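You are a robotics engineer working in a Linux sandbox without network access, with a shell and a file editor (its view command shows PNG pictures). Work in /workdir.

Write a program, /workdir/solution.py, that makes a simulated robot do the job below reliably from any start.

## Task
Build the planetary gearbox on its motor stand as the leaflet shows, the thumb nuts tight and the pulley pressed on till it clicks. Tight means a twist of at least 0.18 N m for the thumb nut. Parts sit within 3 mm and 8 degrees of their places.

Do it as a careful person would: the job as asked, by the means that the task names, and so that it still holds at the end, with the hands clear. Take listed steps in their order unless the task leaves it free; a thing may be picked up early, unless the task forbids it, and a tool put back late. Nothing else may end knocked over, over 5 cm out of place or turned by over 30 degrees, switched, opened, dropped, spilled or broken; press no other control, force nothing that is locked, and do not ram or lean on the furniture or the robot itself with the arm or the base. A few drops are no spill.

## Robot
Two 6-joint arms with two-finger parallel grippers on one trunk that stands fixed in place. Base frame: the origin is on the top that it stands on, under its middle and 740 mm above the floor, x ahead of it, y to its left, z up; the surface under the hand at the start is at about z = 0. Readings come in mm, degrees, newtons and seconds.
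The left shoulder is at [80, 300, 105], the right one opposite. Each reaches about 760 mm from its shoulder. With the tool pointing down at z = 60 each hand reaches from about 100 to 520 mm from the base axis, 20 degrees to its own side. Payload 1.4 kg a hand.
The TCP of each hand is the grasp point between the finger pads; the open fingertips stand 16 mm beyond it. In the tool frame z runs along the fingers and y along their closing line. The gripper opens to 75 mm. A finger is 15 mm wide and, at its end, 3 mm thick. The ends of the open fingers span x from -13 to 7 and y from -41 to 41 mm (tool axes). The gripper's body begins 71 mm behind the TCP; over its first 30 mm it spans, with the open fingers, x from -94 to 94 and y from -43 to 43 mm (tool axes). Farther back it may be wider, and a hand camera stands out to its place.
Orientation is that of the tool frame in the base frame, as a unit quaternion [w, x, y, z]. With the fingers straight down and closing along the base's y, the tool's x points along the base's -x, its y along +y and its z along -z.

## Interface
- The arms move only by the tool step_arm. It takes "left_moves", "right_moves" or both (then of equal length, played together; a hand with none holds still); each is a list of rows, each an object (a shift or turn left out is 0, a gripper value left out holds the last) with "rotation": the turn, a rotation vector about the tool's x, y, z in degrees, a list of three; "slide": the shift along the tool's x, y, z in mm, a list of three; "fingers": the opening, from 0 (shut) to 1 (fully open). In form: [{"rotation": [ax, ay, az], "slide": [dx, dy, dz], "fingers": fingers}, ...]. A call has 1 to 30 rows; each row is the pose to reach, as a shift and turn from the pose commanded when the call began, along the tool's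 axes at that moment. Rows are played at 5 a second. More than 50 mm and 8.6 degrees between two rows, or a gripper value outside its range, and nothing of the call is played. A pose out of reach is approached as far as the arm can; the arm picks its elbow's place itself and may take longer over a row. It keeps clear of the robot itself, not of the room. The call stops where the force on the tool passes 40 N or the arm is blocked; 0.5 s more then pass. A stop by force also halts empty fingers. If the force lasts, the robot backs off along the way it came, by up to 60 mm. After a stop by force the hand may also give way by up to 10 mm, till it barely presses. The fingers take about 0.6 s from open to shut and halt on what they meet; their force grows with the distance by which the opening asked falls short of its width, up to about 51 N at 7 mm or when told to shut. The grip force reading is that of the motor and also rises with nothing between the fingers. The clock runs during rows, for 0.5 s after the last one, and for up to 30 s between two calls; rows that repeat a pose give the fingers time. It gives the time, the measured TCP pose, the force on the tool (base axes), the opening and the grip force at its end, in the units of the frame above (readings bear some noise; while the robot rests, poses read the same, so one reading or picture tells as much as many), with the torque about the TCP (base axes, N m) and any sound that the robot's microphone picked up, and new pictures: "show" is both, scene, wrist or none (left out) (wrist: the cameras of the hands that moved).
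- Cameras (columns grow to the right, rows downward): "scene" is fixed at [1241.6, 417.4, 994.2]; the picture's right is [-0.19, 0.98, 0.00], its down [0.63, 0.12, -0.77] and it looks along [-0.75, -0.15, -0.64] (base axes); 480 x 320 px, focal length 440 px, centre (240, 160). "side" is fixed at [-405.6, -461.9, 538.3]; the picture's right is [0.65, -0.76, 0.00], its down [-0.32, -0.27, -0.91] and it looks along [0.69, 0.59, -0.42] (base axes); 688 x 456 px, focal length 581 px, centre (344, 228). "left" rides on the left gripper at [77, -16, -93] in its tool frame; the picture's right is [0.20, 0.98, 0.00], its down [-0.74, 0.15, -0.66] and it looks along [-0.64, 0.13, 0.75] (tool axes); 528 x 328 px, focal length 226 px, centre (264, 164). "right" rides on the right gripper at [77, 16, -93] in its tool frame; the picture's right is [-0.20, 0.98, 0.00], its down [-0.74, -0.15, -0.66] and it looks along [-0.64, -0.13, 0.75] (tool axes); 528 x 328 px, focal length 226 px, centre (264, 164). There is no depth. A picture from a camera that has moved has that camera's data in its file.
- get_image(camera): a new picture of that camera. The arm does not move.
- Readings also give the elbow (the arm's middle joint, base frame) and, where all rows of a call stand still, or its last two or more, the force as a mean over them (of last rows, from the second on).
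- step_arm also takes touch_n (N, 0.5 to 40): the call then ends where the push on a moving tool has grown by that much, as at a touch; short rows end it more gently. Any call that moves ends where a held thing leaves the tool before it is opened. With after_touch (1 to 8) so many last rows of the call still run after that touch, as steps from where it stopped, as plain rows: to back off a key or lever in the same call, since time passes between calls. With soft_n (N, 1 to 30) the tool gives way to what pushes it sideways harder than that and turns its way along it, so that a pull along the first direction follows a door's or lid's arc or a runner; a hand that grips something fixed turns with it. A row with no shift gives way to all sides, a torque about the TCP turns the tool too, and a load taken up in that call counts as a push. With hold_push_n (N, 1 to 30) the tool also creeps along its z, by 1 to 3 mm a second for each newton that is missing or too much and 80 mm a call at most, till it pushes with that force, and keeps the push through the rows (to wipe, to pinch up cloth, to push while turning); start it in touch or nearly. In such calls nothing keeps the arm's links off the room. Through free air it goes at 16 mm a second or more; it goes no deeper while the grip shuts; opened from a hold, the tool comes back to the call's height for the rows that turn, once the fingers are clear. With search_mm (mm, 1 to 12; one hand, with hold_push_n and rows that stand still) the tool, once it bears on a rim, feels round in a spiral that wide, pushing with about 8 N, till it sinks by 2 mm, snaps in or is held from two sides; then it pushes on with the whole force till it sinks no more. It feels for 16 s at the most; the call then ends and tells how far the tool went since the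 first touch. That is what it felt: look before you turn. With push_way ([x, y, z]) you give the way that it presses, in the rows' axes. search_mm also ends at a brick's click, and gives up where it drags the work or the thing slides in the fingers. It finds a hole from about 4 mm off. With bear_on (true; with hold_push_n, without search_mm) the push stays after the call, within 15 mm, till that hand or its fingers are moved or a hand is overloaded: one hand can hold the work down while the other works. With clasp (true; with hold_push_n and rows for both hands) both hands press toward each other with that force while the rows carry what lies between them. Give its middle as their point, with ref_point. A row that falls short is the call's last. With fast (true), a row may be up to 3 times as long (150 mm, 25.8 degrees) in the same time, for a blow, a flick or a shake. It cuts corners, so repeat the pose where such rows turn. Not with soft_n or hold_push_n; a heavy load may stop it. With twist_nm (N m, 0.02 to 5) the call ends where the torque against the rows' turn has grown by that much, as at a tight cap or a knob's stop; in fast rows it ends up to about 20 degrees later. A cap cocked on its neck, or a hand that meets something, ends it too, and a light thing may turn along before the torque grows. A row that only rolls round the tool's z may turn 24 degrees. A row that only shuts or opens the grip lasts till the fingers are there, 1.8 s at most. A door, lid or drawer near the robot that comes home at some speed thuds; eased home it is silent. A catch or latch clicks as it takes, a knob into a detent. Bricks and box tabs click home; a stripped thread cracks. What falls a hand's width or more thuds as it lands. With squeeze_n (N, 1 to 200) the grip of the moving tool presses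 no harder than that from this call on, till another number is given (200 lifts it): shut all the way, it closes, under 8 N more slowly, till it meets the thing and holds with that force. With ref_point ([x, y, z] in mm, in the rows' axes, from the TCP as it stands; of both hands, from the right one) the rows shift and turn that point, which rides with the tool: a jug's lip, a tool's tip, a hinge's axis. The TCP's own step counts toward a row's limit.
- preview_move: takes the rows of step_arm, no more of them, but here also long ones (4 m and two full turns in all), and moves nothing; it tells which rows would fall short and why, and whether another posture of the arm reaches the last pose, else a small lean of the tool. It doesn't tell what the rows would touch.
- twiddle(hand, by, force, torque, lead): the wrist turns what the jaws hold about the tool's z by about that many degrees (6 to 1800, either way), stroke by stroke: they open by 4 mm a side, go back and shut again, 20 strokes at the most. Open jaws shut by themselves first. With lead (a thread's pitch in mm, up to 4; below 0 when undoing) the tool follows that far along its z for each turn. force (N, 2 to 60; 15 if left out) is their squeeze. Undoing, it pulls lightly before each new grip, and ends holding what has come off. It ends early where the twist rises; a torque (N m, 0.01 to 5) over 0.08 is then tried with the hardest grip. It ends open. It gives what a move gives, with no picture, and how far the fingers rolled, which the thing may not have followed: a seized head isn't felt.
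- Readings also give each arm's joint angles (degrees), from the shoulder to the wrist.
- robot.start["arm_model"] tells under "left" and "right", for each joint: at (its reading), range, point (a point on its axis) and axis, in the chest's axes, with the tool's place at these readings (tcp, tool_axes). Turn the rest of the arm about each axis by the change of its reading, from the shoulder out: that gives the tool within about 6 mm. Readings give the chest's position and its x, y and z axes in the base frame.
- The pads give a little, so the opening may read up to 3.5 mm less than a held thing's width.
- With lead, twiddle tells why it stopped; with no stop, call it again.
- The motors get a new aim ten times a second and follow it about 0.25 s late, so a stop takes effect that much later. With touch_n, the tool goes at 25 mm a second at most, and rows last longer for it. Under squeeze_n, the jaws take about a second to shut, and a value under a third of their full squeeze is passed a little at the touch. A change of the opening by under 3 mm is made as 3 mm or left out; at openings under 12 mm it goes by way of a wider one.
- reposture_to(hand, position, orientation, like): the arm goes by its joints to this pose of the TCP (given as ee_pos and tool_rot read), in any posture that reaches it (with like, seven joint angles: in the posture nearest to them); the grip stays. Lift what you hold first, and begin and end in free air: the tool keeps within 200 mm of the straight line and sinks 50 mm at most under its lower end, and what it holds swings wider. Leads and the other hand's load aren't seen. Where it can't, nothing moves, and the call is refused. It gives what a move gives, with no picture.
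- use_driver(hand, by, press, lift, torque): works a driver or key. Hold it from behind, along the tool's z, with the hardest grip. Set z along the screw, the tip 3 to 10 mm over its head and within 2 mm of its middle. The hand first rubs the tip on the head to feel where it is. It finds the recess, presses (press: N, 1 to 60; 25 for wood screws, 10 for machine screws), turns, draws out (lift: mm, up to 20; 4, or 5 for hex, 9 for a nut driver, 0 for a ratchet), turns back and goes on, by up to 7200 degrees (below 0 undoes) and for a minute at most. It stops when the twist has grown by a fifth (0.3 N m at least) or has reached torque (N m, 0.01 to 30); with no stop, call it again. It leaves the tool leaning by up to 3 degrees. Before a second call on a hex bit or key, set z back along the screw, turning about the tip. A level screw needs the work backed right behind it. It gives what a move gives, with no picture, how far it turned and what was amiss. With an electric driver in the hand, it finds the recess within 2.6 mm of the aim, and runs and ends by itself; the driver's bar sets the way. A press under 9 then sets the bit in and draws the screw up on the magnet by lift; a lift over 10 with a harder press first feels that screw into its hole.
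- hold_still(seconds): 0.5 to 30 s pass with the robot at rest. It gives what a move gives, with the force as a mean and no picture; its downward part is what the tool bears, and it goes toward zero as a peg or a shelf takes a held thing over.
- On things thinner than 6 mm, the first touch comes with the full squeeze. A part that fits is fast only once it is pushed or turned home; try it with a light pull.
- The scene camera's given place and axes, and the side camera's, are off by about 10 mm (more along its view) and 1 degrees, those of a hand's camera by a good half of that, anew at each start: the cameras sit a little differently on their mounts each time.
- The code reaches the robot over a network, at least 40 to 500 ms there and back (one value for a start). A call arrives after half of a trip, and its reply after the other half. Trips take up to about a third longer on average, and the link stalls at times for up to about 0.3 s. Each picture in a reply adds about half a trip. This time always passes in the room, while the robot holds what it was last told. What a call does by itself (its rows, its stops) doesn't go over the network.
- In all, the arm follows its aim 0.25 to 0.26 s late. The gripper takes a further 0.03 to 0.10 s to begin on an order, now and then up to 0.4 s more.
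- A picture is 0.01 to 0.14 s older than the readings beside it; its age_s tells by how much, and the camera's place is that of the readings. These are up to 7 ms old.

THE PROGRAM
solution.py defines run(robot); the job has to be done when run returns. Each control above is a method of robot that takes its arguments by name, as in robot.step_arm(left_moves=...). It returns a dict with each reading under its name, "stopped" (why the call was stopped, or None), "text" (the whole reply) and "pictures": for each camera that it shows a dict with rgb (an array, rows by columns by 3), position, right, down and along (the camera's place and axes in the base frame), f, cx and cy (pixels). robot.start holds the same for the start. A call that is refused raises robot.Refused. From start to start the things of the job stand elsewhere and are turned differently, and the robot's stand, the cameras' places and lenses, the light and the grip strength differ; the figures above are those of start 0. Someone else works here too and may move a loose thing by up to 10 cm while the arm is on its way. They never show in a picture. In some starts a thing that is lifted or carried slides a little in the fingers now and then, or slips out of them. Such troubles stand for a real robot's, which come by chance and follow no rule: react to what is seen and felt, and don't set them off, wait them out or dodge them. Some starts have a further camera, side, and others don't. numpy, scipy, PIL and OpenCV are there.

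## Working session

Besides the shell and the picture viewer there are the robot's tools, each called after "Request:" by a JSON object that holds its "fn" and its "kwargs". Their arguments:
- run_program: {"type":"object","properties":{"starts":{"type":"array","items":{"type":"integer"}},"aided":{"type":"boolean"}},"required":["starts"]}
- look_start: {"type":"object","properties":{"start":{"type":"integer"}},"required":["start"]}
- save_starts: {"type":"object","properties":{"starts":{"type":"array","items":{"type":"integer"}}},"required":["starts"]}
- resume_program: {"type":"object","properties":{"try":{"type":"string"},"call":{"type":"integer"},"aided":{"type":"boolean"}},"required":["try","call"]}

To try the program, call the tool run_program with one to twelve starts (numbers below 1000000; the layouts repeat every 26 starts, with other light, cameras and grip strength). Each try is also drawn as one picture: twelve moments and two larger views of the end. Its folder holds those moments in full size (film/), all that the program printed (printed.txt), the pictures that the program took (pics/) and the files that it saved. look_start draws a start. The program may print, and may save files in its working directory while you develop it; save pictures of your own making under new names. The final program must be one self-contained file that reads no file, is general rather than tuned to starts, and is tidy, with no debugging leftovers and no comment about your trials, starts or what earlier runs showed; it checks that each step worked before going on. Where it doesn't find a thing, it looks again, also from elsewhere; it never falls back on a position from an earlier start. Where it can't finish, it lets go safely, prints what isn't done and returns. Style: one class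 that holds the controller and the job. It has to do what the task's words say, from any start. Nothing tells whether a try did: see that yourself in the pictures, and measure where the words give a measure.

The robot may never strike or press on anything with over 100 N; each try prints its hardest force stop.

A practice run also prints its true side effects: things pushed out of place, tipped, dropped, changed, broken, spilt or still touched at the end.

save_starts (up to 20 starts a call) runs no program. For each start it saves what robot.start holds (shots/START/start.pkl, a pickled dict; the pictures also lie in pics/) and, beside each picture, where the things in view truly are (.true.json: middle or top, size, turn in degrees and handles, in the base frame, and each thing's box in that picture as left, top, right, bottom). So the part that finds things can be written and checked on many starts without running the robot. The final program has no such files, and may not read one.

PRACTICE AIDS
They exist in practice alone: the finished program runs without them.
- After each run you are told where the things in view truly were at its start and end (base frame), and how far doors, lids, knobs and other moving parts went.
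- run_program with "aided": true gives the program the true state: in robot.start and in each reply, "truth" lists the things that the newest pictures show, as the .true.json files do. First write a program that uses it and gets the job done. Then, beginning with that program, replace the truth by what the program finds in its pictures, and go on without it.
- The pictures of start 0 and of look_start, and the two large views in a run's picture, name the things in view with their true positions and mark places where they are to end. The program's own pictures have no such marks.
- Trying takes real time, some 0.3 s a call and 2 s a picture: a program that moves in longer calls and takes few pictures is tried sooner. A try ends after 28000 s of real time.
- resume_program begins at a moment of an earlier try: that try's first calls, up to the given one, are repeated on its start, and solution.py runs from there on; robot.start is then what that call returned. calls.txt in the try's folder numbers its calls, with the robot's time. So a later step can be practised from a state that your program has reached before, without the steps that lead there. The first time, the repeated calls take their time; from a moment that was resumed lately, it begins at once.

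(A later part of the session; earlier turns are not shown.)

```bash
cd /workdir; cat src/h_find.py src/j_nut.py src/k_run.py src/z_tail.py
```

```text
    # -- finding the parts

    def wake(self):
        """Lifts both hands, finds how each camera sits on its hand and takes a first look."""
        for arm in self.arms:
            first = make_view(self.robot.start['pictures'][arm.side])
            shots, q, first.read, first.q = [(first, arm.width)], arm.q, arm.read, arm.q
            lifted = self.joints(arm, place(x=-10, z=50) @ self.where(arm), q, margin=3, firmness=25.)[0]
            for goal, opening in (lifted, 42), (np.r_[q[0], DRAWN_IN], 14):
                self.play(arm, np.vstack([self.steps_between(arm, self.aimed(arm), goal, 20, 5), [goal] * 4]), opening)
                shots.append((self.picture(arm), arm.width))
            arm.mount = find_mount(shots, arm.told)
            arm.shots = shots
        for arm in self.arms:
            for view, arm.width in arm.shots:
                self.set_reading(arm, view.read, view.q)
                self.look(arm, view)
            arm.sight = view
            del arm.shots

    @staticmethod
    def lookouts():
        """Postures from which the camera overlooks the mat, near the arm's foot and farther out."""
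        postures = [(*DRAWN_IN[:4], roll) for roll in (-80, 0, 80)]
        postures += [(5, 88, 76, 90, 0), (32, 60, 62, 90, 0), (55, 35, 52, 90, 0)]
        return np.array([[heading, *posture] for heading in np.arange(-140, 141, 20) for posture in postures], float)

    def look_elsewhere(self, wanted_scale, near=None):
        """Looks from where most of the mat shows more sharply than so far; False where nothing is left."""
        cells, searched = GRID[::3, ::3].reshape(-1, 3), self.searched[::3, ::3].ravel()
        reach = np.min([length(cells - arm.foot[:3, 3]) for arm in self.arms], 0)
        on_mat = np.where(self.sharpness > 0.2, self.off_mat < 0, 0.3)[::3, ::3].ravel()
        worth = on_mat * np.clip((800 - reach) / 200, 0, 1)
        if near is not None:
            worth = worth * (1 + 8 * np.exp(-(length(cells - near) / 150) ** 2))
        options = []
        for arm in self.arms:
            qs = self.lookouts()
            qs = qs[[(arm.side, *q) not in self.spent for q in qs]]
            clear, overhang = self.room(arm, np.vstack([qs, arm.q]), arm.width if arm.load else 14)
            qs = qs[(clear[:-1] > 15) & (overhang[:-1] < max(12, overhang[-1] - 15))]
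            seen = apply(inv(self.tool(arm, qs) @ arm.mount), cells)
            scale = np.minimum(arm.sight.focal / length(seen), wanted_scale) * in_sight(arm.sight, seen)[0]
            gains = (np.maximum(scale ** 3 - searched ** 3, 0) * worth).sum(1) / wanted_scale ** 3
            options += [(gain / (1 + np.abs(q - arm.q).max() / 150), arm, q) for gain, q in zip(gains, qs)]
        gain, arm, q = max(options, key=lambda option: option[0], default=(0, None, None))
        if gain < 3:
            return False
        self.spent.add((arm.side, *q))
        self.make_way(arm, q)
        self.travel(arm, q, None if arm.load else 14)
        self.look(arm)
        return True

    def expect_tipped(self, kind):
        """From now on also finds parts of this kind on their side, and nuts upside down."""
        shapes = [tipped(self.shapes[kind], least) for least in ((90, 180) if kind == 'nut' else (90,))]
        self.sought = list(self.shapes.values()) + [lying for lying in shapes if lying.holds]

    def look_for(self, name, found, near=None):
        """Looks round, first near a spot and then ever more closely, till found() holds."""
        for again, scale in enumerate((0.6, 0.6, 0.8)):
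            if not found() and (again or near is not None):
                self.searched[:], self.spent = 0, set()
            if not found() and again and name in self.shapes:
                self.expect_tipped(name)
            while not found() and self.look_elsewhere(scale, near):
                pass
        if not found():
            raise LookupError('no %s was found' % name)

    def survey(self):
        for _ in range(24):
            complete = all(len(self.loose(kind)) >= shape.count for kind, shape in self.shapes.items())
            if (complete and len(self.spent) >= 6) or not self.look_elsewhere(0.6):
                break
        self.look_for('motor stand', lambda: self.stand)
        self.built = [self.stand]

    # -- screwing a nut down

    def plan_strokes(self, seat):
        """The longest clockwise stroke round a nut on its stud for each arm and lean, the handiest last."""
        hold, axis, plans = self.shapes['nut'].holds[0], self.where(seat.parent) @ seat.T, []
        for arm, tilt in itertools.product(self.arms, np.unique(hold.tilt)):
            grips = place(z=1, yaw=-5. * np.arange(72)) @ hold.T[hold.tilt == tilt][0]
            costs, qs = self.rate(arm, axis @ grips, (0, seat.release), hold.opening, seat.part)
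            blocked = np.nonzero(np.tile(np.isinf(costs), 2))[0]
            i = np.diff(blocked).argmax()
            free = np.arange(blocked[i] + 2, blocked[i + 1] - 1) % 72
            if len(free) <= 12:
                continue
            if np.isfinite(self.rate(arm, axis @ grips[free[[len(free) // 2]]], (28,), hold.opening)[0]):
                span = 5. * (len(free) - 1)
                plans.append(Record(arm=arm, seat=seat, grip=grips[free[0]], span=span, angle=span / 2, qs=qs[free],
                                    tilt=tilt, opening=hold.opening, drift=np.zeros((2, 3))))
        return sorted(plans, key=lambda plan: plan.span - 2 * abs(plan.tilt - 10) + 20 * (plan.arm is self.active))

    def round_nut(self, plan, angles):
        """The tool's poses at the nut, so many degrees into the stroke."""
        seat = plan.seat
        return self.where(seat.parent) @ seat.T @ place(z=seat.release, yaw=-angles) @ plan.grip

    def stroke(self, plan, end):
        """Joint angles for a quick turn round the nut that make up for friction and for what earlier ones missed by."""
        start, plan.angle = plan.angle, end
        count = int(abs(end - start) / 24) + 2
        angles = start + (end - start) * np.clip((np.arange(1, count + 1) - 0.5) / (count - 1), 0, 1)
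        drift = np.c_[1 - angles / plan.span, angles / plan.span] @ plan.drift
        path = self.joints(plan.arm, place(*-drift.T) @ self.round_nut(plan, angles),
                           plan.qs[np.round(angles / 5).astype(int)])[0]
        return path + FRICTION * np.tanh(np.gradient(path, axis=0) / 0.15)

    def check_stroke(self, plan):
        """Looks at the nut from between the open fingers and notes how far the hand has drifted off it."""
        arm, nut, share = plan.arm, plan.seat.part, plan.angle / plan.span
        self.look(arm)
        miss = ((self.where(arm) - self.round_nut(plan, plan.angle)) @ inv(plan.grip)[:, 3])[:3]
        self.trace('stroke %d %s' % (plan.angle, miss.round(1)))
        if nut.misses > 3 or length(miss[:2]) > 6:
            raise RuntimeError('the nut is not seen between the fingers')
        plan.drift += np.outer((1 - share, share), np.clip(0.6 * miss, -3, 3))

    def spin(self, plan, degrees, squeeze):
        """Turns the open hand back, then the nut on by one quick stroke with a light grip."""
        arm, seat = plan.arm, plan.seat
        self.play(arm, self.stroke(plan, 0), plan.opening, fast=True)
        self.check_stroke(plan)
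        path = self.stroke(plan, min(degrees, plan.span))
        path = np.vstack([self.aimed(arm), path, path[-1], path[-1]])
        openings = [self.shapes['nut'].holds[0].width - 2.5] * (len(path) - 1) + [plan.opening]
        ran = self.play(arm, path, openings, fast=True, squeeze_n=squeeze)
        seat.release = max(seat.release - PITCH * (plan.angle - 5) / 360, 0)
        seat.part.T = seat.T @ place(z=seat.release)
        self.reset(seat.part, spread(0.3, 0.3, 0.7, 0.3, 0.3, 0.01))
        self.loosen(self.stand, 0.7, 0.7, 0, 0, 0, 0.7)
        if not ran:
            raise RuntimeError('the stroke round the nut was stopped: %s' % self.reply['stopped'])
        self.check_stroke(plan)

    def run_down(self, plan):
        """Spins the nut down; the last strokes grip so gently that they slip rather than drag the stand round."""
        while plan.seat.release > 0.2:
            self.spin(plan, 360 * (plan.seat.release - 0.1) / PITCH, FULL_SQUEEZE)
        for _ in range(1 + (plan.span < 150)):
            self.spin(plan, 150, 9)

    def tighten(self, plan):
        """Grips hard, leans on the nut so that the stand stays put, and turns it in steps; gives the twist felt."""
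        arm = plan.arm
        self.play(arm, self.stroke(plan, plan.span / 2 - 27), plan.opening, fast=True)
        self.glide(arm, self.round_nut(plan, plan.angle), speed=12, calm=8)
        self.fingers(arm, 0, squeeze_n=FULL_SQUEEZE)
        axis, start = self.where(plan.seat.parent) @ plan.seat.T, self.where(arm)
        push = 16 * self.pushing(arm, axis[:3, 3])[0]
        path = self.joints(arm, axis @ place(yaw=-6. * np.arange(10)) @ inv(axis) @ start, arm.q)[0] + push
        frictions = np.abs(np.diff(path, axis=0)) / 6 @ (np.radians(FRICTION) * STIFFNESS / 1000)
        self.play(arm, np.array([arm.q + push / 2, path[0]]))
        twists = [0.]
        for q, friction in zip(path[1:], frictions):
            ran = self.play(arm, q[None])
            twists.append(self.reply[arm.side + '_moment'][2] - friction)
            if not ran or np.mean(twists[-2:]) > 1.35 * TIGHT or (len(twists) > 5 and max(twists) < TIGHT / 3):
                break
        self.trace('twists %s friction %s' % (np.round(twists, 2).tolist(), frictions.round(2)))
        self.play(arm, np.array([(self.aimed(arm) + arm.q) / 2, arm.q, arm.q]), [0, 0, plan.opening])
        plan.angle -= yaw_of(self.where(arm) @ inv(start))
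        self.loosen(self.stand, 1, 1, 0, 0, 0, 3)
        self.look(arm)
        return np.convolve(twists, (0.5, 0.5)).max()

    def screw(self, seat):
        """Runs the nut down its stud and tightens it."""
        plans = self.plan_strokes(seat)
        if not plans:
            raise RuntimeError('no hand has room to turn the nut')
        plan, arm = plans[-1], plans[-1].arm
        self.trace('strokes %s tilt %d span %d' % (arm.side, plan.tilt, plan.span))
        goal = self.round_nut(plan, plan.angle)
        self.go(arm, place(z=28 - seat.release) @ goal, plan.qs[len(plan.qs) // 2], plan.opening)
        self.look(arm)
        self.glide(arm, self.round_nut(plan, plan.angle))
        for _ in range(4):
            self.run_down(plan)
            if self.tighten(plan) > 1.1 * TIGHT:
                return self.raise_by(arm, 28)
        raise RuntimeError('the nut does not get tight')

    def turn_gearbox(self, angle):
        """Turns the gearbox on the mat by the cover's boss."""
        cover = self.built[14]
        seat = self.make_seat('cover', self.stand, cover.T, 5.)
        self.weigh_seat(seat)
        plan = self.approach(self.plan_grip(cover, seat, self.arms), seat)
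        arm, before = plan.arm, self.stand.T
        self.shut_on(plan)
        start = self.where(arm)
        self.play(arm, self.joints(arm, before @ place(yaw=np.linspace(0, angle, 12)) @ inv(before) @ start, arm.q)[0])
        self.stand.T = before @ place(yaw=yaw_of(self.where(arm) @ inv(start)))
        self.loosen(self.stand, 2, 2, 0, 0, 0, 3)
        self.play(arm, np.array([arm.q] * 3), [0, 0, plan.hold.opening])
        self.raise_by(arm, 30)
        self.look(arm)
        self.trace('turned by %.0f' % angle, gap(before, self.stand.T))

    def make_room(self, seat):
        """Turns a stud away from the nearest arm's foot till a hand has room to turn the nut on it."""
        for _ in range(3):
            if any(plan.span >= 90 for plan in self.plan_strokes(seat)):
                return
            foot = min((gap(self.stand.T, arm.foot)[:2] for arm in self.arms), key=length)
            stud = gap(self.stand.T, self.where(seat.parent) @ seat.T)[:2]
            self.turn_gearbox(np.copysign(20, np.linalg.det([foot, stud])))

    def square_up(self):
        """Turns the gearbox back where the work on the nuts has left it turned."""
        for _ in range(8):
            turned = wrap(yaw_of(self.stand.T) - self.heading, 360)
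            if abs(turned) < 12:
                return
            self.turn_gearbox(-np.clip(turned, -20, 20))

    # -- the whole job

    @staticmethod
    def make_seat(kind, parent, T, entry):
        """A part's place on another, with what the attempts at filling it have learnt."""
        release = RELEASE.get(kind, 0.)
        return Record(kind=kind, parent=parent, T=T, entry=entry, release=release,
                      lifts=(release * (kind != 'pulley'), entry + HOVER), detour=8., least=0.3,
                      failed_grips=[], spares=0, resets=0, part=None, near=None, placed=False, clicked=False)

    def next_seat(self):
        kind, base, at, height, turn, entry = LEAFLET[len(self.built) - 1]
        parent = self.built[base]
        if kind in ('planet', 'carrier'):
            turn += wrap(yaw_of(self.stand.T) - yaw_of(self.where(parent)), self.shapes[kind].period)
        return self.make_seat(kind, parent, place(*at, height, turn), entry)

    def install(self, seat):
        """One attempt at a step of the leaflet, going on from where the last one ended."""
        holder = next((arm for arm in self.arms if arm.load), None)
        if seat.kind == 'nut' and not holder:
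            self.make_room(seat)
        if not seat.placed:
            self.insert(holder or self.fetch(seat), seat)
        if seat.kind == 'nut' and self.misfit(seat.part, seat)[2] < seat.release + SEATED + 1:
            self.screw(seat)
        elif seat.kind == 'bearing' and self.misfit(seat.part, seat)[2] > 1.2:
            self.push_home(seat)
        elif seat.kind == 'pulley' and not seat.clicked:
            self.push_home(seat)
            if not seat.clicked:
                raise RuntimeError('the pulley has not clicked')
        miss = self.misfit(seat.part, seat)
        if length(miss[:2]) > 4 or not -4 < miss[2] < SEATED or length(miss[3:5]) > 0.08:
            seat.placed = seat.clicked or (seat.kind in RELEASE and length(miss[:2]) < 4 and miss[2] < seat.entry - 3)
            raise RuntimeError('the %s does not sit in its place' % seat.kind)
        self.assume(seat.parent, seat.part, seat.T, 0.2, 0.2, 0.6, 0.2, 0.2, 90)
        self.built.append(seat.part)

    def trace_fall(self, arm, seat):
        """Looks whether a part that slipped out fell onto its seat; else it will be looked for under the hand."""
        part, arm.load = arm.load, None
        seat.near = self.where(part)[:3, 3]
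        over_seat = length(self.misfit(part, seat)[:2]) < 12
        part.T, part.parent, part.slack = seat.T @ place(z=seat.release), seat.parent, IN_SEAT
        self.fingers(arm, min(arm.grip_width + 8, FULL_OPENING))
        self.get_clear(arm)
        for lift in (seat.release, seat.entry) * int(over_seat):
            part.T = seat.T @ place(z=lift)
            self.reset(part, spread(1, 1, 2.5, 2, 2, 4))
            if part in self.look(arm) and part.score > 0.42:
                seat.placed = self.misfit(part, seat)[2] < seat.release + SEATED
                return
        self.forget(part)
        self.expect_tipped(part.kind)
        seat.spares = len(self.loose(part.kind))

    def recover(self, seat, regrip):
        """Gets the hands clear of whatever they met and takes stock; regrip puts a held part down."""
        for arm in self.arms:
            if self.slipped(arm):
                self.trace_fall(arm, seat)
        arm = self.active
        if not arm.load:
            self.fingers(arm, min(arm.width + 12, FULL_OPENING))
        self.get_clear(arm)
        self.look(arm)
        for arm in self.arms:
            if arm.load and regrip:
                self.set_aside(arm, seat)

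    def attempt(self, name, action):
        try:
            action()
            return True
        except self.troubles as trouble:
            print('%s: %s.' % (name, trouble))
            return False

    def persist(self, name, action, attempts):
        """Does an action, recovering and trying anew while it fails; tells whether it was done."""
        for count in range(attempts):
            if self.attempt(name, action):
                return True
            self.attempt(name, lambda: self.recover(self.seat, regrip=count % 2 == 1))
        return False

    def next_step(self):
        """Does the leaflet's next step; tells whether it worked."""
        self.seat, self.sought = self.next_seat(), list(self.shapes.values())
        if self.seat.kind == 'sun':
            self.heading = yaw_of(self.stand.T)
        if self.seat.kind == 'bearing':
            self.persist('Squaring the stand', self.square_up, 2)
        return self.persist('Step %d (%s)' % (len(self.built), self.seat.kind), lambda: self.install(self.seat), 10)

    def withdraw(self):
        """Leaves both hands empty and reared up."""
        for arm in self.arms:
            if arm.load:
                self.set_aside(arm, self.seat)
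        for arm in self.arms:
            self.travel(arm, np.r_[arm.q[0], REARED])

    def run(self):
        try:
            going = self.attempt('Setting out', self.wake) and self.persist('Finding the parts', self.survey, 3)
            while going and len(self.built) <= len(LEAFLET):
                going = self.next_step()
        except LookupError as loss:
            print('Giving up: %s.' % loss)
        if not self.persist('Drawing back', self.withdraw, 3):
            print('Not done: the hands are not drawn back.')
        missing = [step[0] for step in LEAFLET[max(len(self.built) - 1, 0):]]
        print('Not done: %s.' % ', '.join(missing) if missing else 'The gearbox is built.')

def run(robot):
    Job(robot).run()
```

```bash
cd /workdir; cat dev/make.sh dev/pack.py dev/final.py dev/devjob.py dev/mock.py dev/nearnut.py; for f in dev/tail_sq.py dev/tail_near.py dev/tail_plain.py; do echo "## $f"; cat $f; done
```

```text
cd /workdir/src; cat [a-z]_*.py > /workdir/dev/lib.py
"""pack.py TAILFILE: solution.py = sources + dev layer + tail"""
import sys,glob,re
src=''.join(open(f).read() for f in sorted(glob.glob('/workdir/src/[a-y]_*.py')))
dev=open('/workdir/dev/devjob.py').read().replace('import lib, ','import sys, ').replace('from lib import *\n','')
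open('/workdir/solution.py','w').write(src+'\n'+dev+'\n'+open(sys.argv[1]).read())
"""final.py [out]: the sources without their trace lines"""
import sys,glob,re
src=''.join(open(f).read() for f in sorted(glob.glob('/workdir/src/[a-z]_*.py')))
src=''.join(l for l in src.splitlines(True) if not re.match(r'\s*(if [^:]*: )?self\.trace\(',l))
assert 'self.trace(' not in src
open(sys.argv[1] if len(sys.argv)>1 else '/workdir/solution.py','w').write(src)
import lib, pickle, time, os, traceback, json
from lib import *
np.set_printoptions(precision=2, suppress=True, linewidth=170)
DEG=np.array([1,1,1,57.3,57.3,57.3])
TRUE={'geared carrier plate':('geared plate',7.5),'gearbox cover':('cover',6.5),'thumb nut':('nut',0),'planet carrier':('carrier',7.5),'planet gear':('planet',0),'gearbox motor stand':('stand',10.5),'ring gear':('ring',6.5),'ball bearing':('bearing',0),'sun gear':('sun',0),'output plate':('output plate',7.5)}
def truth_parts(tr):
    out=[]
    for t in tr:
        n,off=TRUE.get(t['name'],('pulley',0)); T=place(*t['centre'][:2],t['foot_top_z'][0],t['yaw']+(180 if n in('ring','cover','stand') else 15 if n=='planet' else 0))
        out.append((n,T@place(-off),t['tilt']))
    return out
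LIMIT=13000
class Spy:
    def __init__(s,robot): s.r=robot; s.start=robot.start; s.Refused=getattr(robot,'Refused',Exception); s.n=0; s.truth=robot.start.get('truth'); s.t=0; s.wait=0; s.tape=os.path.exists('/workdir/dev/TAPE')
    def __getattr__(s,name):
        def f(**k):
            t0=time.time(); r=getattr(s.r,name)(**k); s.n+=1; s.wait+=time.time()-t0
            open('tape.pkl','ab').write(pickle.dumps((s.n,name,k,r))) if s.tape else 0; s.t=r.get('time_s',s.t); s.truth=r.get('truth') or s.truth
            if r.get('pictures'): s.pic=list(r['pictures'].values())[0]
            odd={a:b for a,b in r.items() if b and 'allow a turn' not in a and 'so far' not in a and not a.startswith(('left_','right_','chest','time_s','text','pictures','truth'))}
            if odd: print('   #%d t=%.0f'%(s.n,s.t),name,odd)
            return r
        return f
class Dev(Job):
    looks=0; verbose=False; keep=True
    def __init__(s,robot,state=None):
        spy=Spy(robot)
        if state is None: Job.__init__(s,spy)
        else:
            s.robot=spy; s.shapes={k:build_shape(k,v) for k,v in catalogue().items()}
            s.sought=list(s.shapes.values())
            d=pickle.load(open(state,'rb')); spy.n=d.pop('calls'); s.__dict__.update(d)
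            for p in s.parts: p.shape=s.shapes[p.kind]
            s.troubles=(RuntimeError,ValueError,cv2.error,spy.Refused); s.t0=time.time(); s.__dict__.setdefault('seat',getattr(s,'seat_now',None)); s.__dict__.setdefault('heard',''); s.__dict__.setdefault('node_count',1000); s.__dict__.setdefault('active',s.arms[0])
    def dump(s):
        if getattr(s,'part_now',None) not in s.parts: s.part_now=None
        keep=[p.shape for p in s.parts]
        for p in s.parts: p.shape=None
        try: return pickle.dumps({**{k:v for k,v in s.__dict__.items() if k not in('robot','shapes','sought','troubles')},'calls':s.robot.n})
        finally:
            for p,k in zip(s.parts,keep): p.shape=k
    def checkpoint(s,tag):
        open('ck_%s.pkl'%tag,'wb').write(s.dump()); print('== %s call %d t=%.0f real %.0f cpu %.0f'%(tag,s.robot.n,s.robot.t,s.robot.wait,time.process_time()),flush=True)
    def picture(s,arm):
        v=Job.picture(s,arm); v.rgb=s.robot.pic['rgb']; return v
    def accept(s,view,part,fit):
        view.fits[part.slot]=fit; Job.accept(s,view,part,fit)
    def look(s,arm,view=None):
        view=view or s.picture(arm); s.looks+=1
        kinds={p.slot:p.kind for p in s.parts}
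        seen=Job.look(s,arm,view); kinds.update({p.slot:p.kind for p in s.parts})
        im=cv2.resize(np.uint8(255*(np.clip(getattr(view,'rgb',view.image),0,255)[:,:,::-1]/255.)**0.75),None,fx=2,fy=2,interpolation=cv2.INTER_CUBIC); txt=[]
        for k,f in view.fits.items():
            if f:
                for x,y in (project(view,apply(f.T,f.points[::2]))+0.5)*2-0.5: cv2.circle(im,(int(x*16),int(y*16)),10,(255,0,255) if f.good else (0,0,255),-1,cv2.LINE_AA,4)
                txt.append((f,kinds.get(k,'?')))
        im=cv2.rotate(im,cv2.ROTATE_180)
        for f,k in txt:
            x,y=np.array(im.shape[1::-1])-2*project(view,f.T[:3,3]); cv2.putText(im,'%s %.2f %.0f'%(k[:4],f.score,f.surprise),(int(x),int(y)+30),0,0.5,(255,255,255) if f.good else (0,0,255),1)
        cv2.putText(im,'%d %s'%(s.looks,arm.side),(5,25),0,0.9,(0,255,255),2)
        os.makedirs('look',exist_ok=True); cv2.imwrite('look/%03d.jpg'%s.looks,im)
        bad=['%s %.2f c%.2f s%.0f e%.1f x%.1f'%(k,f.score,f.coloured,f.surprise,f.exposed,f.scale) for f,k in txt if not f.good and (s.verbose or f.scale>0.9)]
        if s.verbose: print(' look',s.looks,arm.side[0],arm.q.round(),' '.join('%s%.0f'%(k[:2],100*f.score) for f,k in txt if f.good),'BAD' if bad else '',bad or '')
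        elif bad: print('   look',s.looks,'BAD',bad)
        return seen
    def report(s):
        tr=truth_parts(s.robot.truth or []); out=[]
        for p in s.parts:
            W=s.where(p); c=[(length(T[:2,3]-W[:2,3]),T) for n,T,_ in tr if n==p.kind]
            d,T=min(c,key=lambda x:x[0]) if c else (99,None)
            out.append('%s(%d,%d)'%(p.kind[:4],*W[:2,3])+('' if d>60 else '[%.0f %s]'%(d,'%.0f'%wrap(yaw_of(W)-yaw_of(T),p.shape.period) if p.turn_known else '-')))
        print(len(s.parts),' '.join(sorted(out)))

    def trace(s,tag,v=None):
        print('    #%d'%s.robot.n,tag,'' if v is None else v*DEG)
    def grasp(s,plan):
        print('  grasp',plan.part.kind,plan.arm.side,'at',plan.part.T[:2,3].round(),'cost %.1f'%plan.cost,'tilt %.0f'%tilt_of(plan.T@DOWN),'direct',plan.direct,'q',plan.arm.q.round())
        Job.grasp(s,plan); print('    width %.1f'%plan.arm.grip_width,'inhand',gap(inv(plan.T),plan.part.T)*DEG)
    def true_stack(s):
        tr=truth_parts(s.robot.truth or []); st=[T for n,T,_ in tr if n=='stand']
        if st:
            out=[]
            for n,T,tilt in tr:
                D=inv(st[0])@T
                if n!='stand' and length(D[:2,3])<70: out.append('%s(%.1f %.1f %.1f y%.0f t%.0f)'%(n[:4],*D[:3,3],wrap(yaw_of(D),s.shapes[n].period or 1),tilt))
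            print('  TRUE stand',st[0][:2,3],yaw_of(st[0]).round(1),' '.join(out))
    def next_step(s):
        if time.time()-getattr(s,'t0',1e18)>LIMIT: print('TIME'); return False
        ok=Job.next_step(s); s.true_stack(); s.checkpoint('%02d'%(len(s.built)-1) if ok else 'end'); return ok
    def survey(s):
        Job.survey(s); s.report(); s.checkpoint('survey')
    def attempt(s,name,action):
        def f():
            try: action()
            except (ValueError,cv2.error): traceback.print_exc(file=sys.stdout); raise
        return Job.attempt(s,name,f)
    def install(s,seat):
        s.seat_now=seat
        try: Job.install(s,seat)
        except RuntimeError:
            s.fails=getattr(s,'fails',0)+1; s.true_stack(); s.checkpoint('fail%d'%s.fails)
            if time.time()-getattr(s,'t0',1e18)>LIMIT+600: traceback.print_exc(file=sys.stdout,limit=-1); raise TimeoutError
            raise

    def true_misfit(s,part,seat):
        tr=truth_parts(s.robot.truth or [])
        def near(p):
            W=s.where(p); c=[T for n,T,_ in tr if n==p.kind]
            if not c: return None
            T=min(c,key=lambda T:length(T[:3,3]-W[:3,3]))
            if length(T[:3,3]-W[:3,3])>25: return None
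            per=p.shape.period or 0.001; d=yaw_of(W)-yaw_of(T)
            return T@place(yaw=d-wrap(d,per))
        A,B=near(seat.parent),near(part)
        return None if A is None or B is None else (gap(A@seat.T,B)*DEG)[[0,1,2,5]]
    def bring(s,arm,seat):
        s.seat_now=seat; s.part_now=arm.load; Job.bring(s,arm,seat)
    def trace(s,tag,v=None):
        t=s.true_misfit(s.part_now,s.seat_now) if tag in('line up','seen','free','pushed') else None
        if tag.startswith(('stroke ','twists')): t=[(x['centre'],x['yaw'],x['tilt']) for x in s.robot.truth or [] if 'stand' in x['name'] or ('nut' in x['name'] and length(x['centre']-s.where(s.part_now)[:3,3])<25)]
        print('    #%d'%s.robot.n,tag,'' if v is None else v*DEG,'' if t is None or len(t)==0 else 'true %s'%t,flush=True)
def tape(run):
    f=open('/workdir/runs/%s/tape.pkl'%run,'rb'); out=[]
    while True:
        try: out.append(pickle.load(f))
        except EOFError: return out

def resume(robot,table):
    st=int(os.getcwd().split('start')[-1])
    if st in table:
        j=Dev(robot,'/workdir/runs/%03d_start%d/ck_%s.pkl'%(table[st][0],st,table[st][1]))
        if not hasattr(j,'built'): j.built=[j.stand]+[p for p in j.parts if p.parent is j.stand]
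    else:
        j=Dev(robot); j.wake(); j.survey(); j.report(); j.checkpoint('survey')
    return j
import sys; sys.path.insert(0,'/workdir/dev')
from devjob import *
import glob
from scipy.spatial import ConvexHull
def layout(st):
    seen=[]
    for f in glob.glob('/workdir/shots/%d/pics/*.true.json'%st):
        for t in json.load(open(f))['things']:
            if t['name']!='leaflet' and not any(t['name']==u['name'] and t['centre']==u['centre'] for u in seen): seen.append(t)
    return truth_parts(seen)
class Robot:
    class Refused(Exception): pass
    def __init__(s,st):
        s.start=pickle.load(open('/workdir/shots/%d/start.pkl'%st,'rb')); s.r={k:v for k,v in s.start.items() if k not in('pictures','arm_model')}; s.t=0; s.n=0
    def step_arm(s,**k):
        j=s.j; r=dict(s.r); s.n+=1
        for a in j.arms:
            rows=k.get(a.side+'_moves')
            if not rows: continue
            assert len(rows)<=30; s.t+=0.2*len(rows)+0.9
            T0=a.command; prev=T0; q=a.q
            for row in rows:
                T=T0@pose(np.r_[row['slide'],np.radians(row['rotation'])]); g=gap(prev,T); prev=T; m=3 if k.get('fast') else 1
                assert length(g[:3])<=50*m and np.degrees(length(g[3:]))<=8.6*m
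                q=solve_joints(a,T,q,a.low-12,a.high+5,rounds=2)[0]
            if s.stuck: T=a.read; q=a.q
            x,y,z,w=Rotation.from_matrix(T[:3,:3]).as_quat(); r[a.side+'_ee_pos']=T[:3,3]; r[a.side+'_tool_rot']=[w,x,y,z]
            r[a.side+'_joint angles']=np.r_[q[:2],0,q[2:]]; r[a.side+'_moment']=[0,0,0.6]
            if 'fingers' in rows[-1]: r[a.side+'_width']=max(rows[-1]['fingers']*75,s.grip if rows[-1]['fingers']==0 else 0)
        r['stopped']=None; r['heard']='snap' if s.stuck else None; s.r=r; return r
    grip=0; stuck=False
class Mock(Job):
    def look(s,arm,view=None): return list(s.parts)
    def trace(s,tag,v=None):
        if tag.startswith('strokes'): s.log.append(tag[8:])
    def grasp(s,plan):
        s.robot.grip=plan.hold.width-1; s.log.append('%s:%s%d%s%s'%(plan.part.kind[:4],plan.arm.side[0],plan.hold.tilt[np.argmin(length(gap(plan.T,plan.hold.T)))],'' if plan.direct else '*','(%.0f)'%plan.cost if plan.cost>12 else '')); Job.grasp(s,plan)
    def press(s,arm,goal):
        s.glide(arm,goal); s.robot.stuck=True
        try: return Job.press(s,arm,goal)
        finally: s.robot.stuck=False; arm.command=arm.read
    def tighten(s,plan):
        p=s.pushing; s.pushing=lambda a,f:(np.zeros(6),1)
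        try: return Job.tighten(s,plan)
        finally: del s.pushing
    def look_elsewhere(s,*a,**k): return False
    def sink(s,arm,seat,h):
        ok=Job.sink(s,arm,seat,h); s.glide(arm,s.over(arm,seat,h),mend=0); return ok
    def push_home(s,seat):
        Job.push_home(s,seat)
def make(st,seed=0):
    rb=Robot(st); j=Mock(rb); rb.j=j; j.log=[]; L=layout(st); rng=np.random.default_rng(seed+st)
    for n,T,_ in L:
        p=j.add_part(j.shapes[n],T,None,(.1,.1,.05,.05,.05,.1))
        if n=='stand': j.stand=p
    pts=np.array([T[:2,3] for _,T,_ in L]+[a.foot[:2,3] for a in j.arms]); H=ConvexHull(pts).equations
    d=(GRID[...,:2]@H[:,:2].T+H[:,2]).max(-1); j.off_mat=d-110; j.mat=j.off_mat<0; j.sharpness[:]=1
    for kind,shape in j.shapes.items():
        while len(j.loose(kind))<shape.count:
            c=GRID[d<10]; c=c[rng.integers(len(c))]
            if all(length(c-p.T[:3,3])>p.shape.radius+shape.radius+35 for p in j.parts) and length(c)>100 and 110<min(length(c-a.foot[:3,3]) for a in j.arms)<620: j.add_part(shape,place(*c),None,(.1,.1,.05,.05,.05,.1))
    for a in j.arms: j.play(a,j.steps_between(a,a.q,np.r_[a.q[0],DRAWN_IN],20,5),14)
    j.built=[j.stand]; return j
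if __name__=='__main__':
    for st in map(int,sys.argv[1:]):
        t0=time.time(); j=make(st)
        try:
            while len(j.built)<=19 and j.next_step(): pass
            j.withdraw()
        except Exception as e: traceback.print_exc(file=sys.stdout,limit=-2) if not isinstance(e,RuntimeError) else print('FAILED',e)
        print('== layout',st,'built',len(j.built)-1,'sim %.0f calls %d cpu %.0f'%(j.robot.t,j.robot.n,time.time()-t0),' '.join(j.log),flush=True)
import sys; sys.path.insert(0,'/workdir/dev')
from mock import *
def built(st,x=None,y=None,yaw=None,n=14):
    j=make(st)
    for p in list(j.loose()):
        if p is not j.stand: j.forget(p)
    if x is not None: j.stand.T=place(x,y,0,yaw)
    for k in range(n):
        s=j.next_seat(); j.built.append(j.add_part(j.shapes[s.kind],s.T,s.parent,(.1,)*6))
    j.active=j.arms[0]; return j
if __name__=='__main__':
    j=built(121,216,294,165); print([a.foot[:2,3] for a in j.arms], j.arms[0].low, j.arms[0].high)
    seat=j.next_seat(); seat.part=j.add_part(j.shapes['nut'],seat.T@place(z=6),seat.parent,(.1,)*6)
    hold=j.holds['nut'][0]
    for dx in -10,0,10,20,30:
        j.stand.T=place(216+dx,294,0,165); axis=j.where(seat.parent)@seat.T; print('dx',dx,axis[:3,3])
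        for arm,tilt in itertools.product(j.arms,np.unique(hold.tilt)):
            grips=place(z=1,yaw=-5.*np.arange(72))@hold.T[hold.tilt==tilt][0]
            c,qs=j.rate(arm,axis@grips,(0,6),hold.opening,seat.part); c2,_=j.rate(arm,axis@grips,(0,6),hold.opening,seat.part,least=-1e3); c3,_=j.rate(arm,axis@grips,(28,),hold.opening)
            if np.isfinite(c).sum()>3: print(arm.side[0],'%3d'%tilt,''.join(('#' if np.isfinite(d) else '+') if np.isfinite(a) else 'c' if np.isfinite(b) else '.' for a,b,d in zip(c,c2,c3)))
## dev/tail_sq.py
def run(robot):
    j=Dev(robot,'/workdir/runs/032_start16/ck_17.pkl'); j.note(robot.start); j.heading=yaw_of(j.stand.T)+25
    j.true_stack(); j.seat=j.next_seat(); j.persist('Squaring',j.square_up,2); j.true_stack()
## dev/tail_near.py
def run(robot):
    j=Dev(robot); j.t0=time.time(); j.wake(); j.survey(); j.report(); j.checkpoint('survey')
    arm=j.arms[1]; nut=min(j.loose('nut'),key=lambda p:length(p.T[:3,3]-arm.foot[:3,3])); hold=j.holds['nut'][0]
    def lee(q):
        return '%.1f/%.1f'%(j.leeway(arm,q[None],hold.opening,True)[0],j.leeway(arm,(q+arm.zeros.angles)[None],hold.opening,True)[0])
    def odd(r): return [v for k,v in r.items() if 'out of reach' in k]
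    def rows(qs): return [dict(slide=s[:3].tolist(),rotation=np.degrees(s[3:]).tolist()) for s in gap(arm.command,chain(arm,qs)[:,5]@arm.home)]
    try:
      for tilt in 0,-15,-36:
        goals=j.where(nut)@hold.T
        costs,qs=j.rate(arm,goals,(0,hold.depth+20),hold.opening,nut,-3); costs[hold.tilt!=tilt]=np.inf; i=costs.argmin()
        print('TILT',tilt,costs[i],qs[i].round())
        j.go(arm,place(z=50)@goals[i],qs[i],hold.opening); j.look(arm)
        for _ in range(2):
            j.glide(arm,place(z=50)@j.where(nut)@hold.T[i]); print(' hover miss',gap(place(z=50)@j.where(nut)@hold.T[i],j.where(arm))*DEG,'cmd-read',gap(arm.command,arm.read)*DEG,lee(arm.q))
        inward=unit(arm.foot[:3,3]-nut.T[:3,3])
        line=np.array([place(*(inward*max(0,k-12)*2+(0,0,max(50-3*k,14)))) for k in range(1,28)])@j.where(nut)@hold.T[i]
        path=j.joints(arm,line,arm.q)[0]
        print(' leeways',[lee(q) for q in path])
        print(' preview',j.robot.preview_move(right_moves=rows(path))['text'][:400])
        for k in range(2,len(path),2):
            r=j.robot.step_arm(right_moves=rows(path[k-1:k+1])); j.note(r); want=chain(arm,path[k])[5]@arm.home; arm.command=want
            print('  k',k+1,lee(path[k]),'read',lee(arm.q),'cmd-read',gap(want,arm.read)*DEG,r['right_ft_force'])
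            if odd(r): break
        for _ in range(2):
            r=j.robot.step_arm(right_moves=[dict(slide=[0,0,0])]); j.note(r); print('  still',gap(want,arm.read)*DEG,odd(r))
        back=path[:k][::-1][::2]
        r=j.robot.step_arm(right_moves=rows(back)); j.note(r); arm.command=chain(arm,back[-1])[5]@arm.home
        j.glide(arm,place(z=50)@j.where(nut)@hold.T[i],free=False); print(' back cmd-read',gap(arm.command,arm.read)*DEG)
        arm.command=arm.read
    except Exception: traceback.print_exc(file=sys.stdout,limit=-3)
## dev/tail_plain.py
def run(robot):
    j=Dev(robot); j.t0=time.time()
    try: j.run()
    except Exception: traceback.print_exc(file=sys.stdout,limit=-3); j.checkpoint('end')
    j.true_stack(); print('END built',len(j.built)-1,'real %.0f'%(time.time()-j.t0))
```

```bash
cd /workdir; bash dev/make.sh; nproc; ls shots | tr '\n' ' '; (for s in 121 13 24 25; do (timeout 500 python3 dev/mock.py $s > /tmp/mock_$s.txt 2>&1 &) ; done; sleep 100; cat /tmp/mock_*.txt)
```

```text
2
0 1 10 11 117 12 121 122 13 14 15 16 17 18 19 2 20 21 22 23 24 25 3 4 5 6 7 8 9 
```

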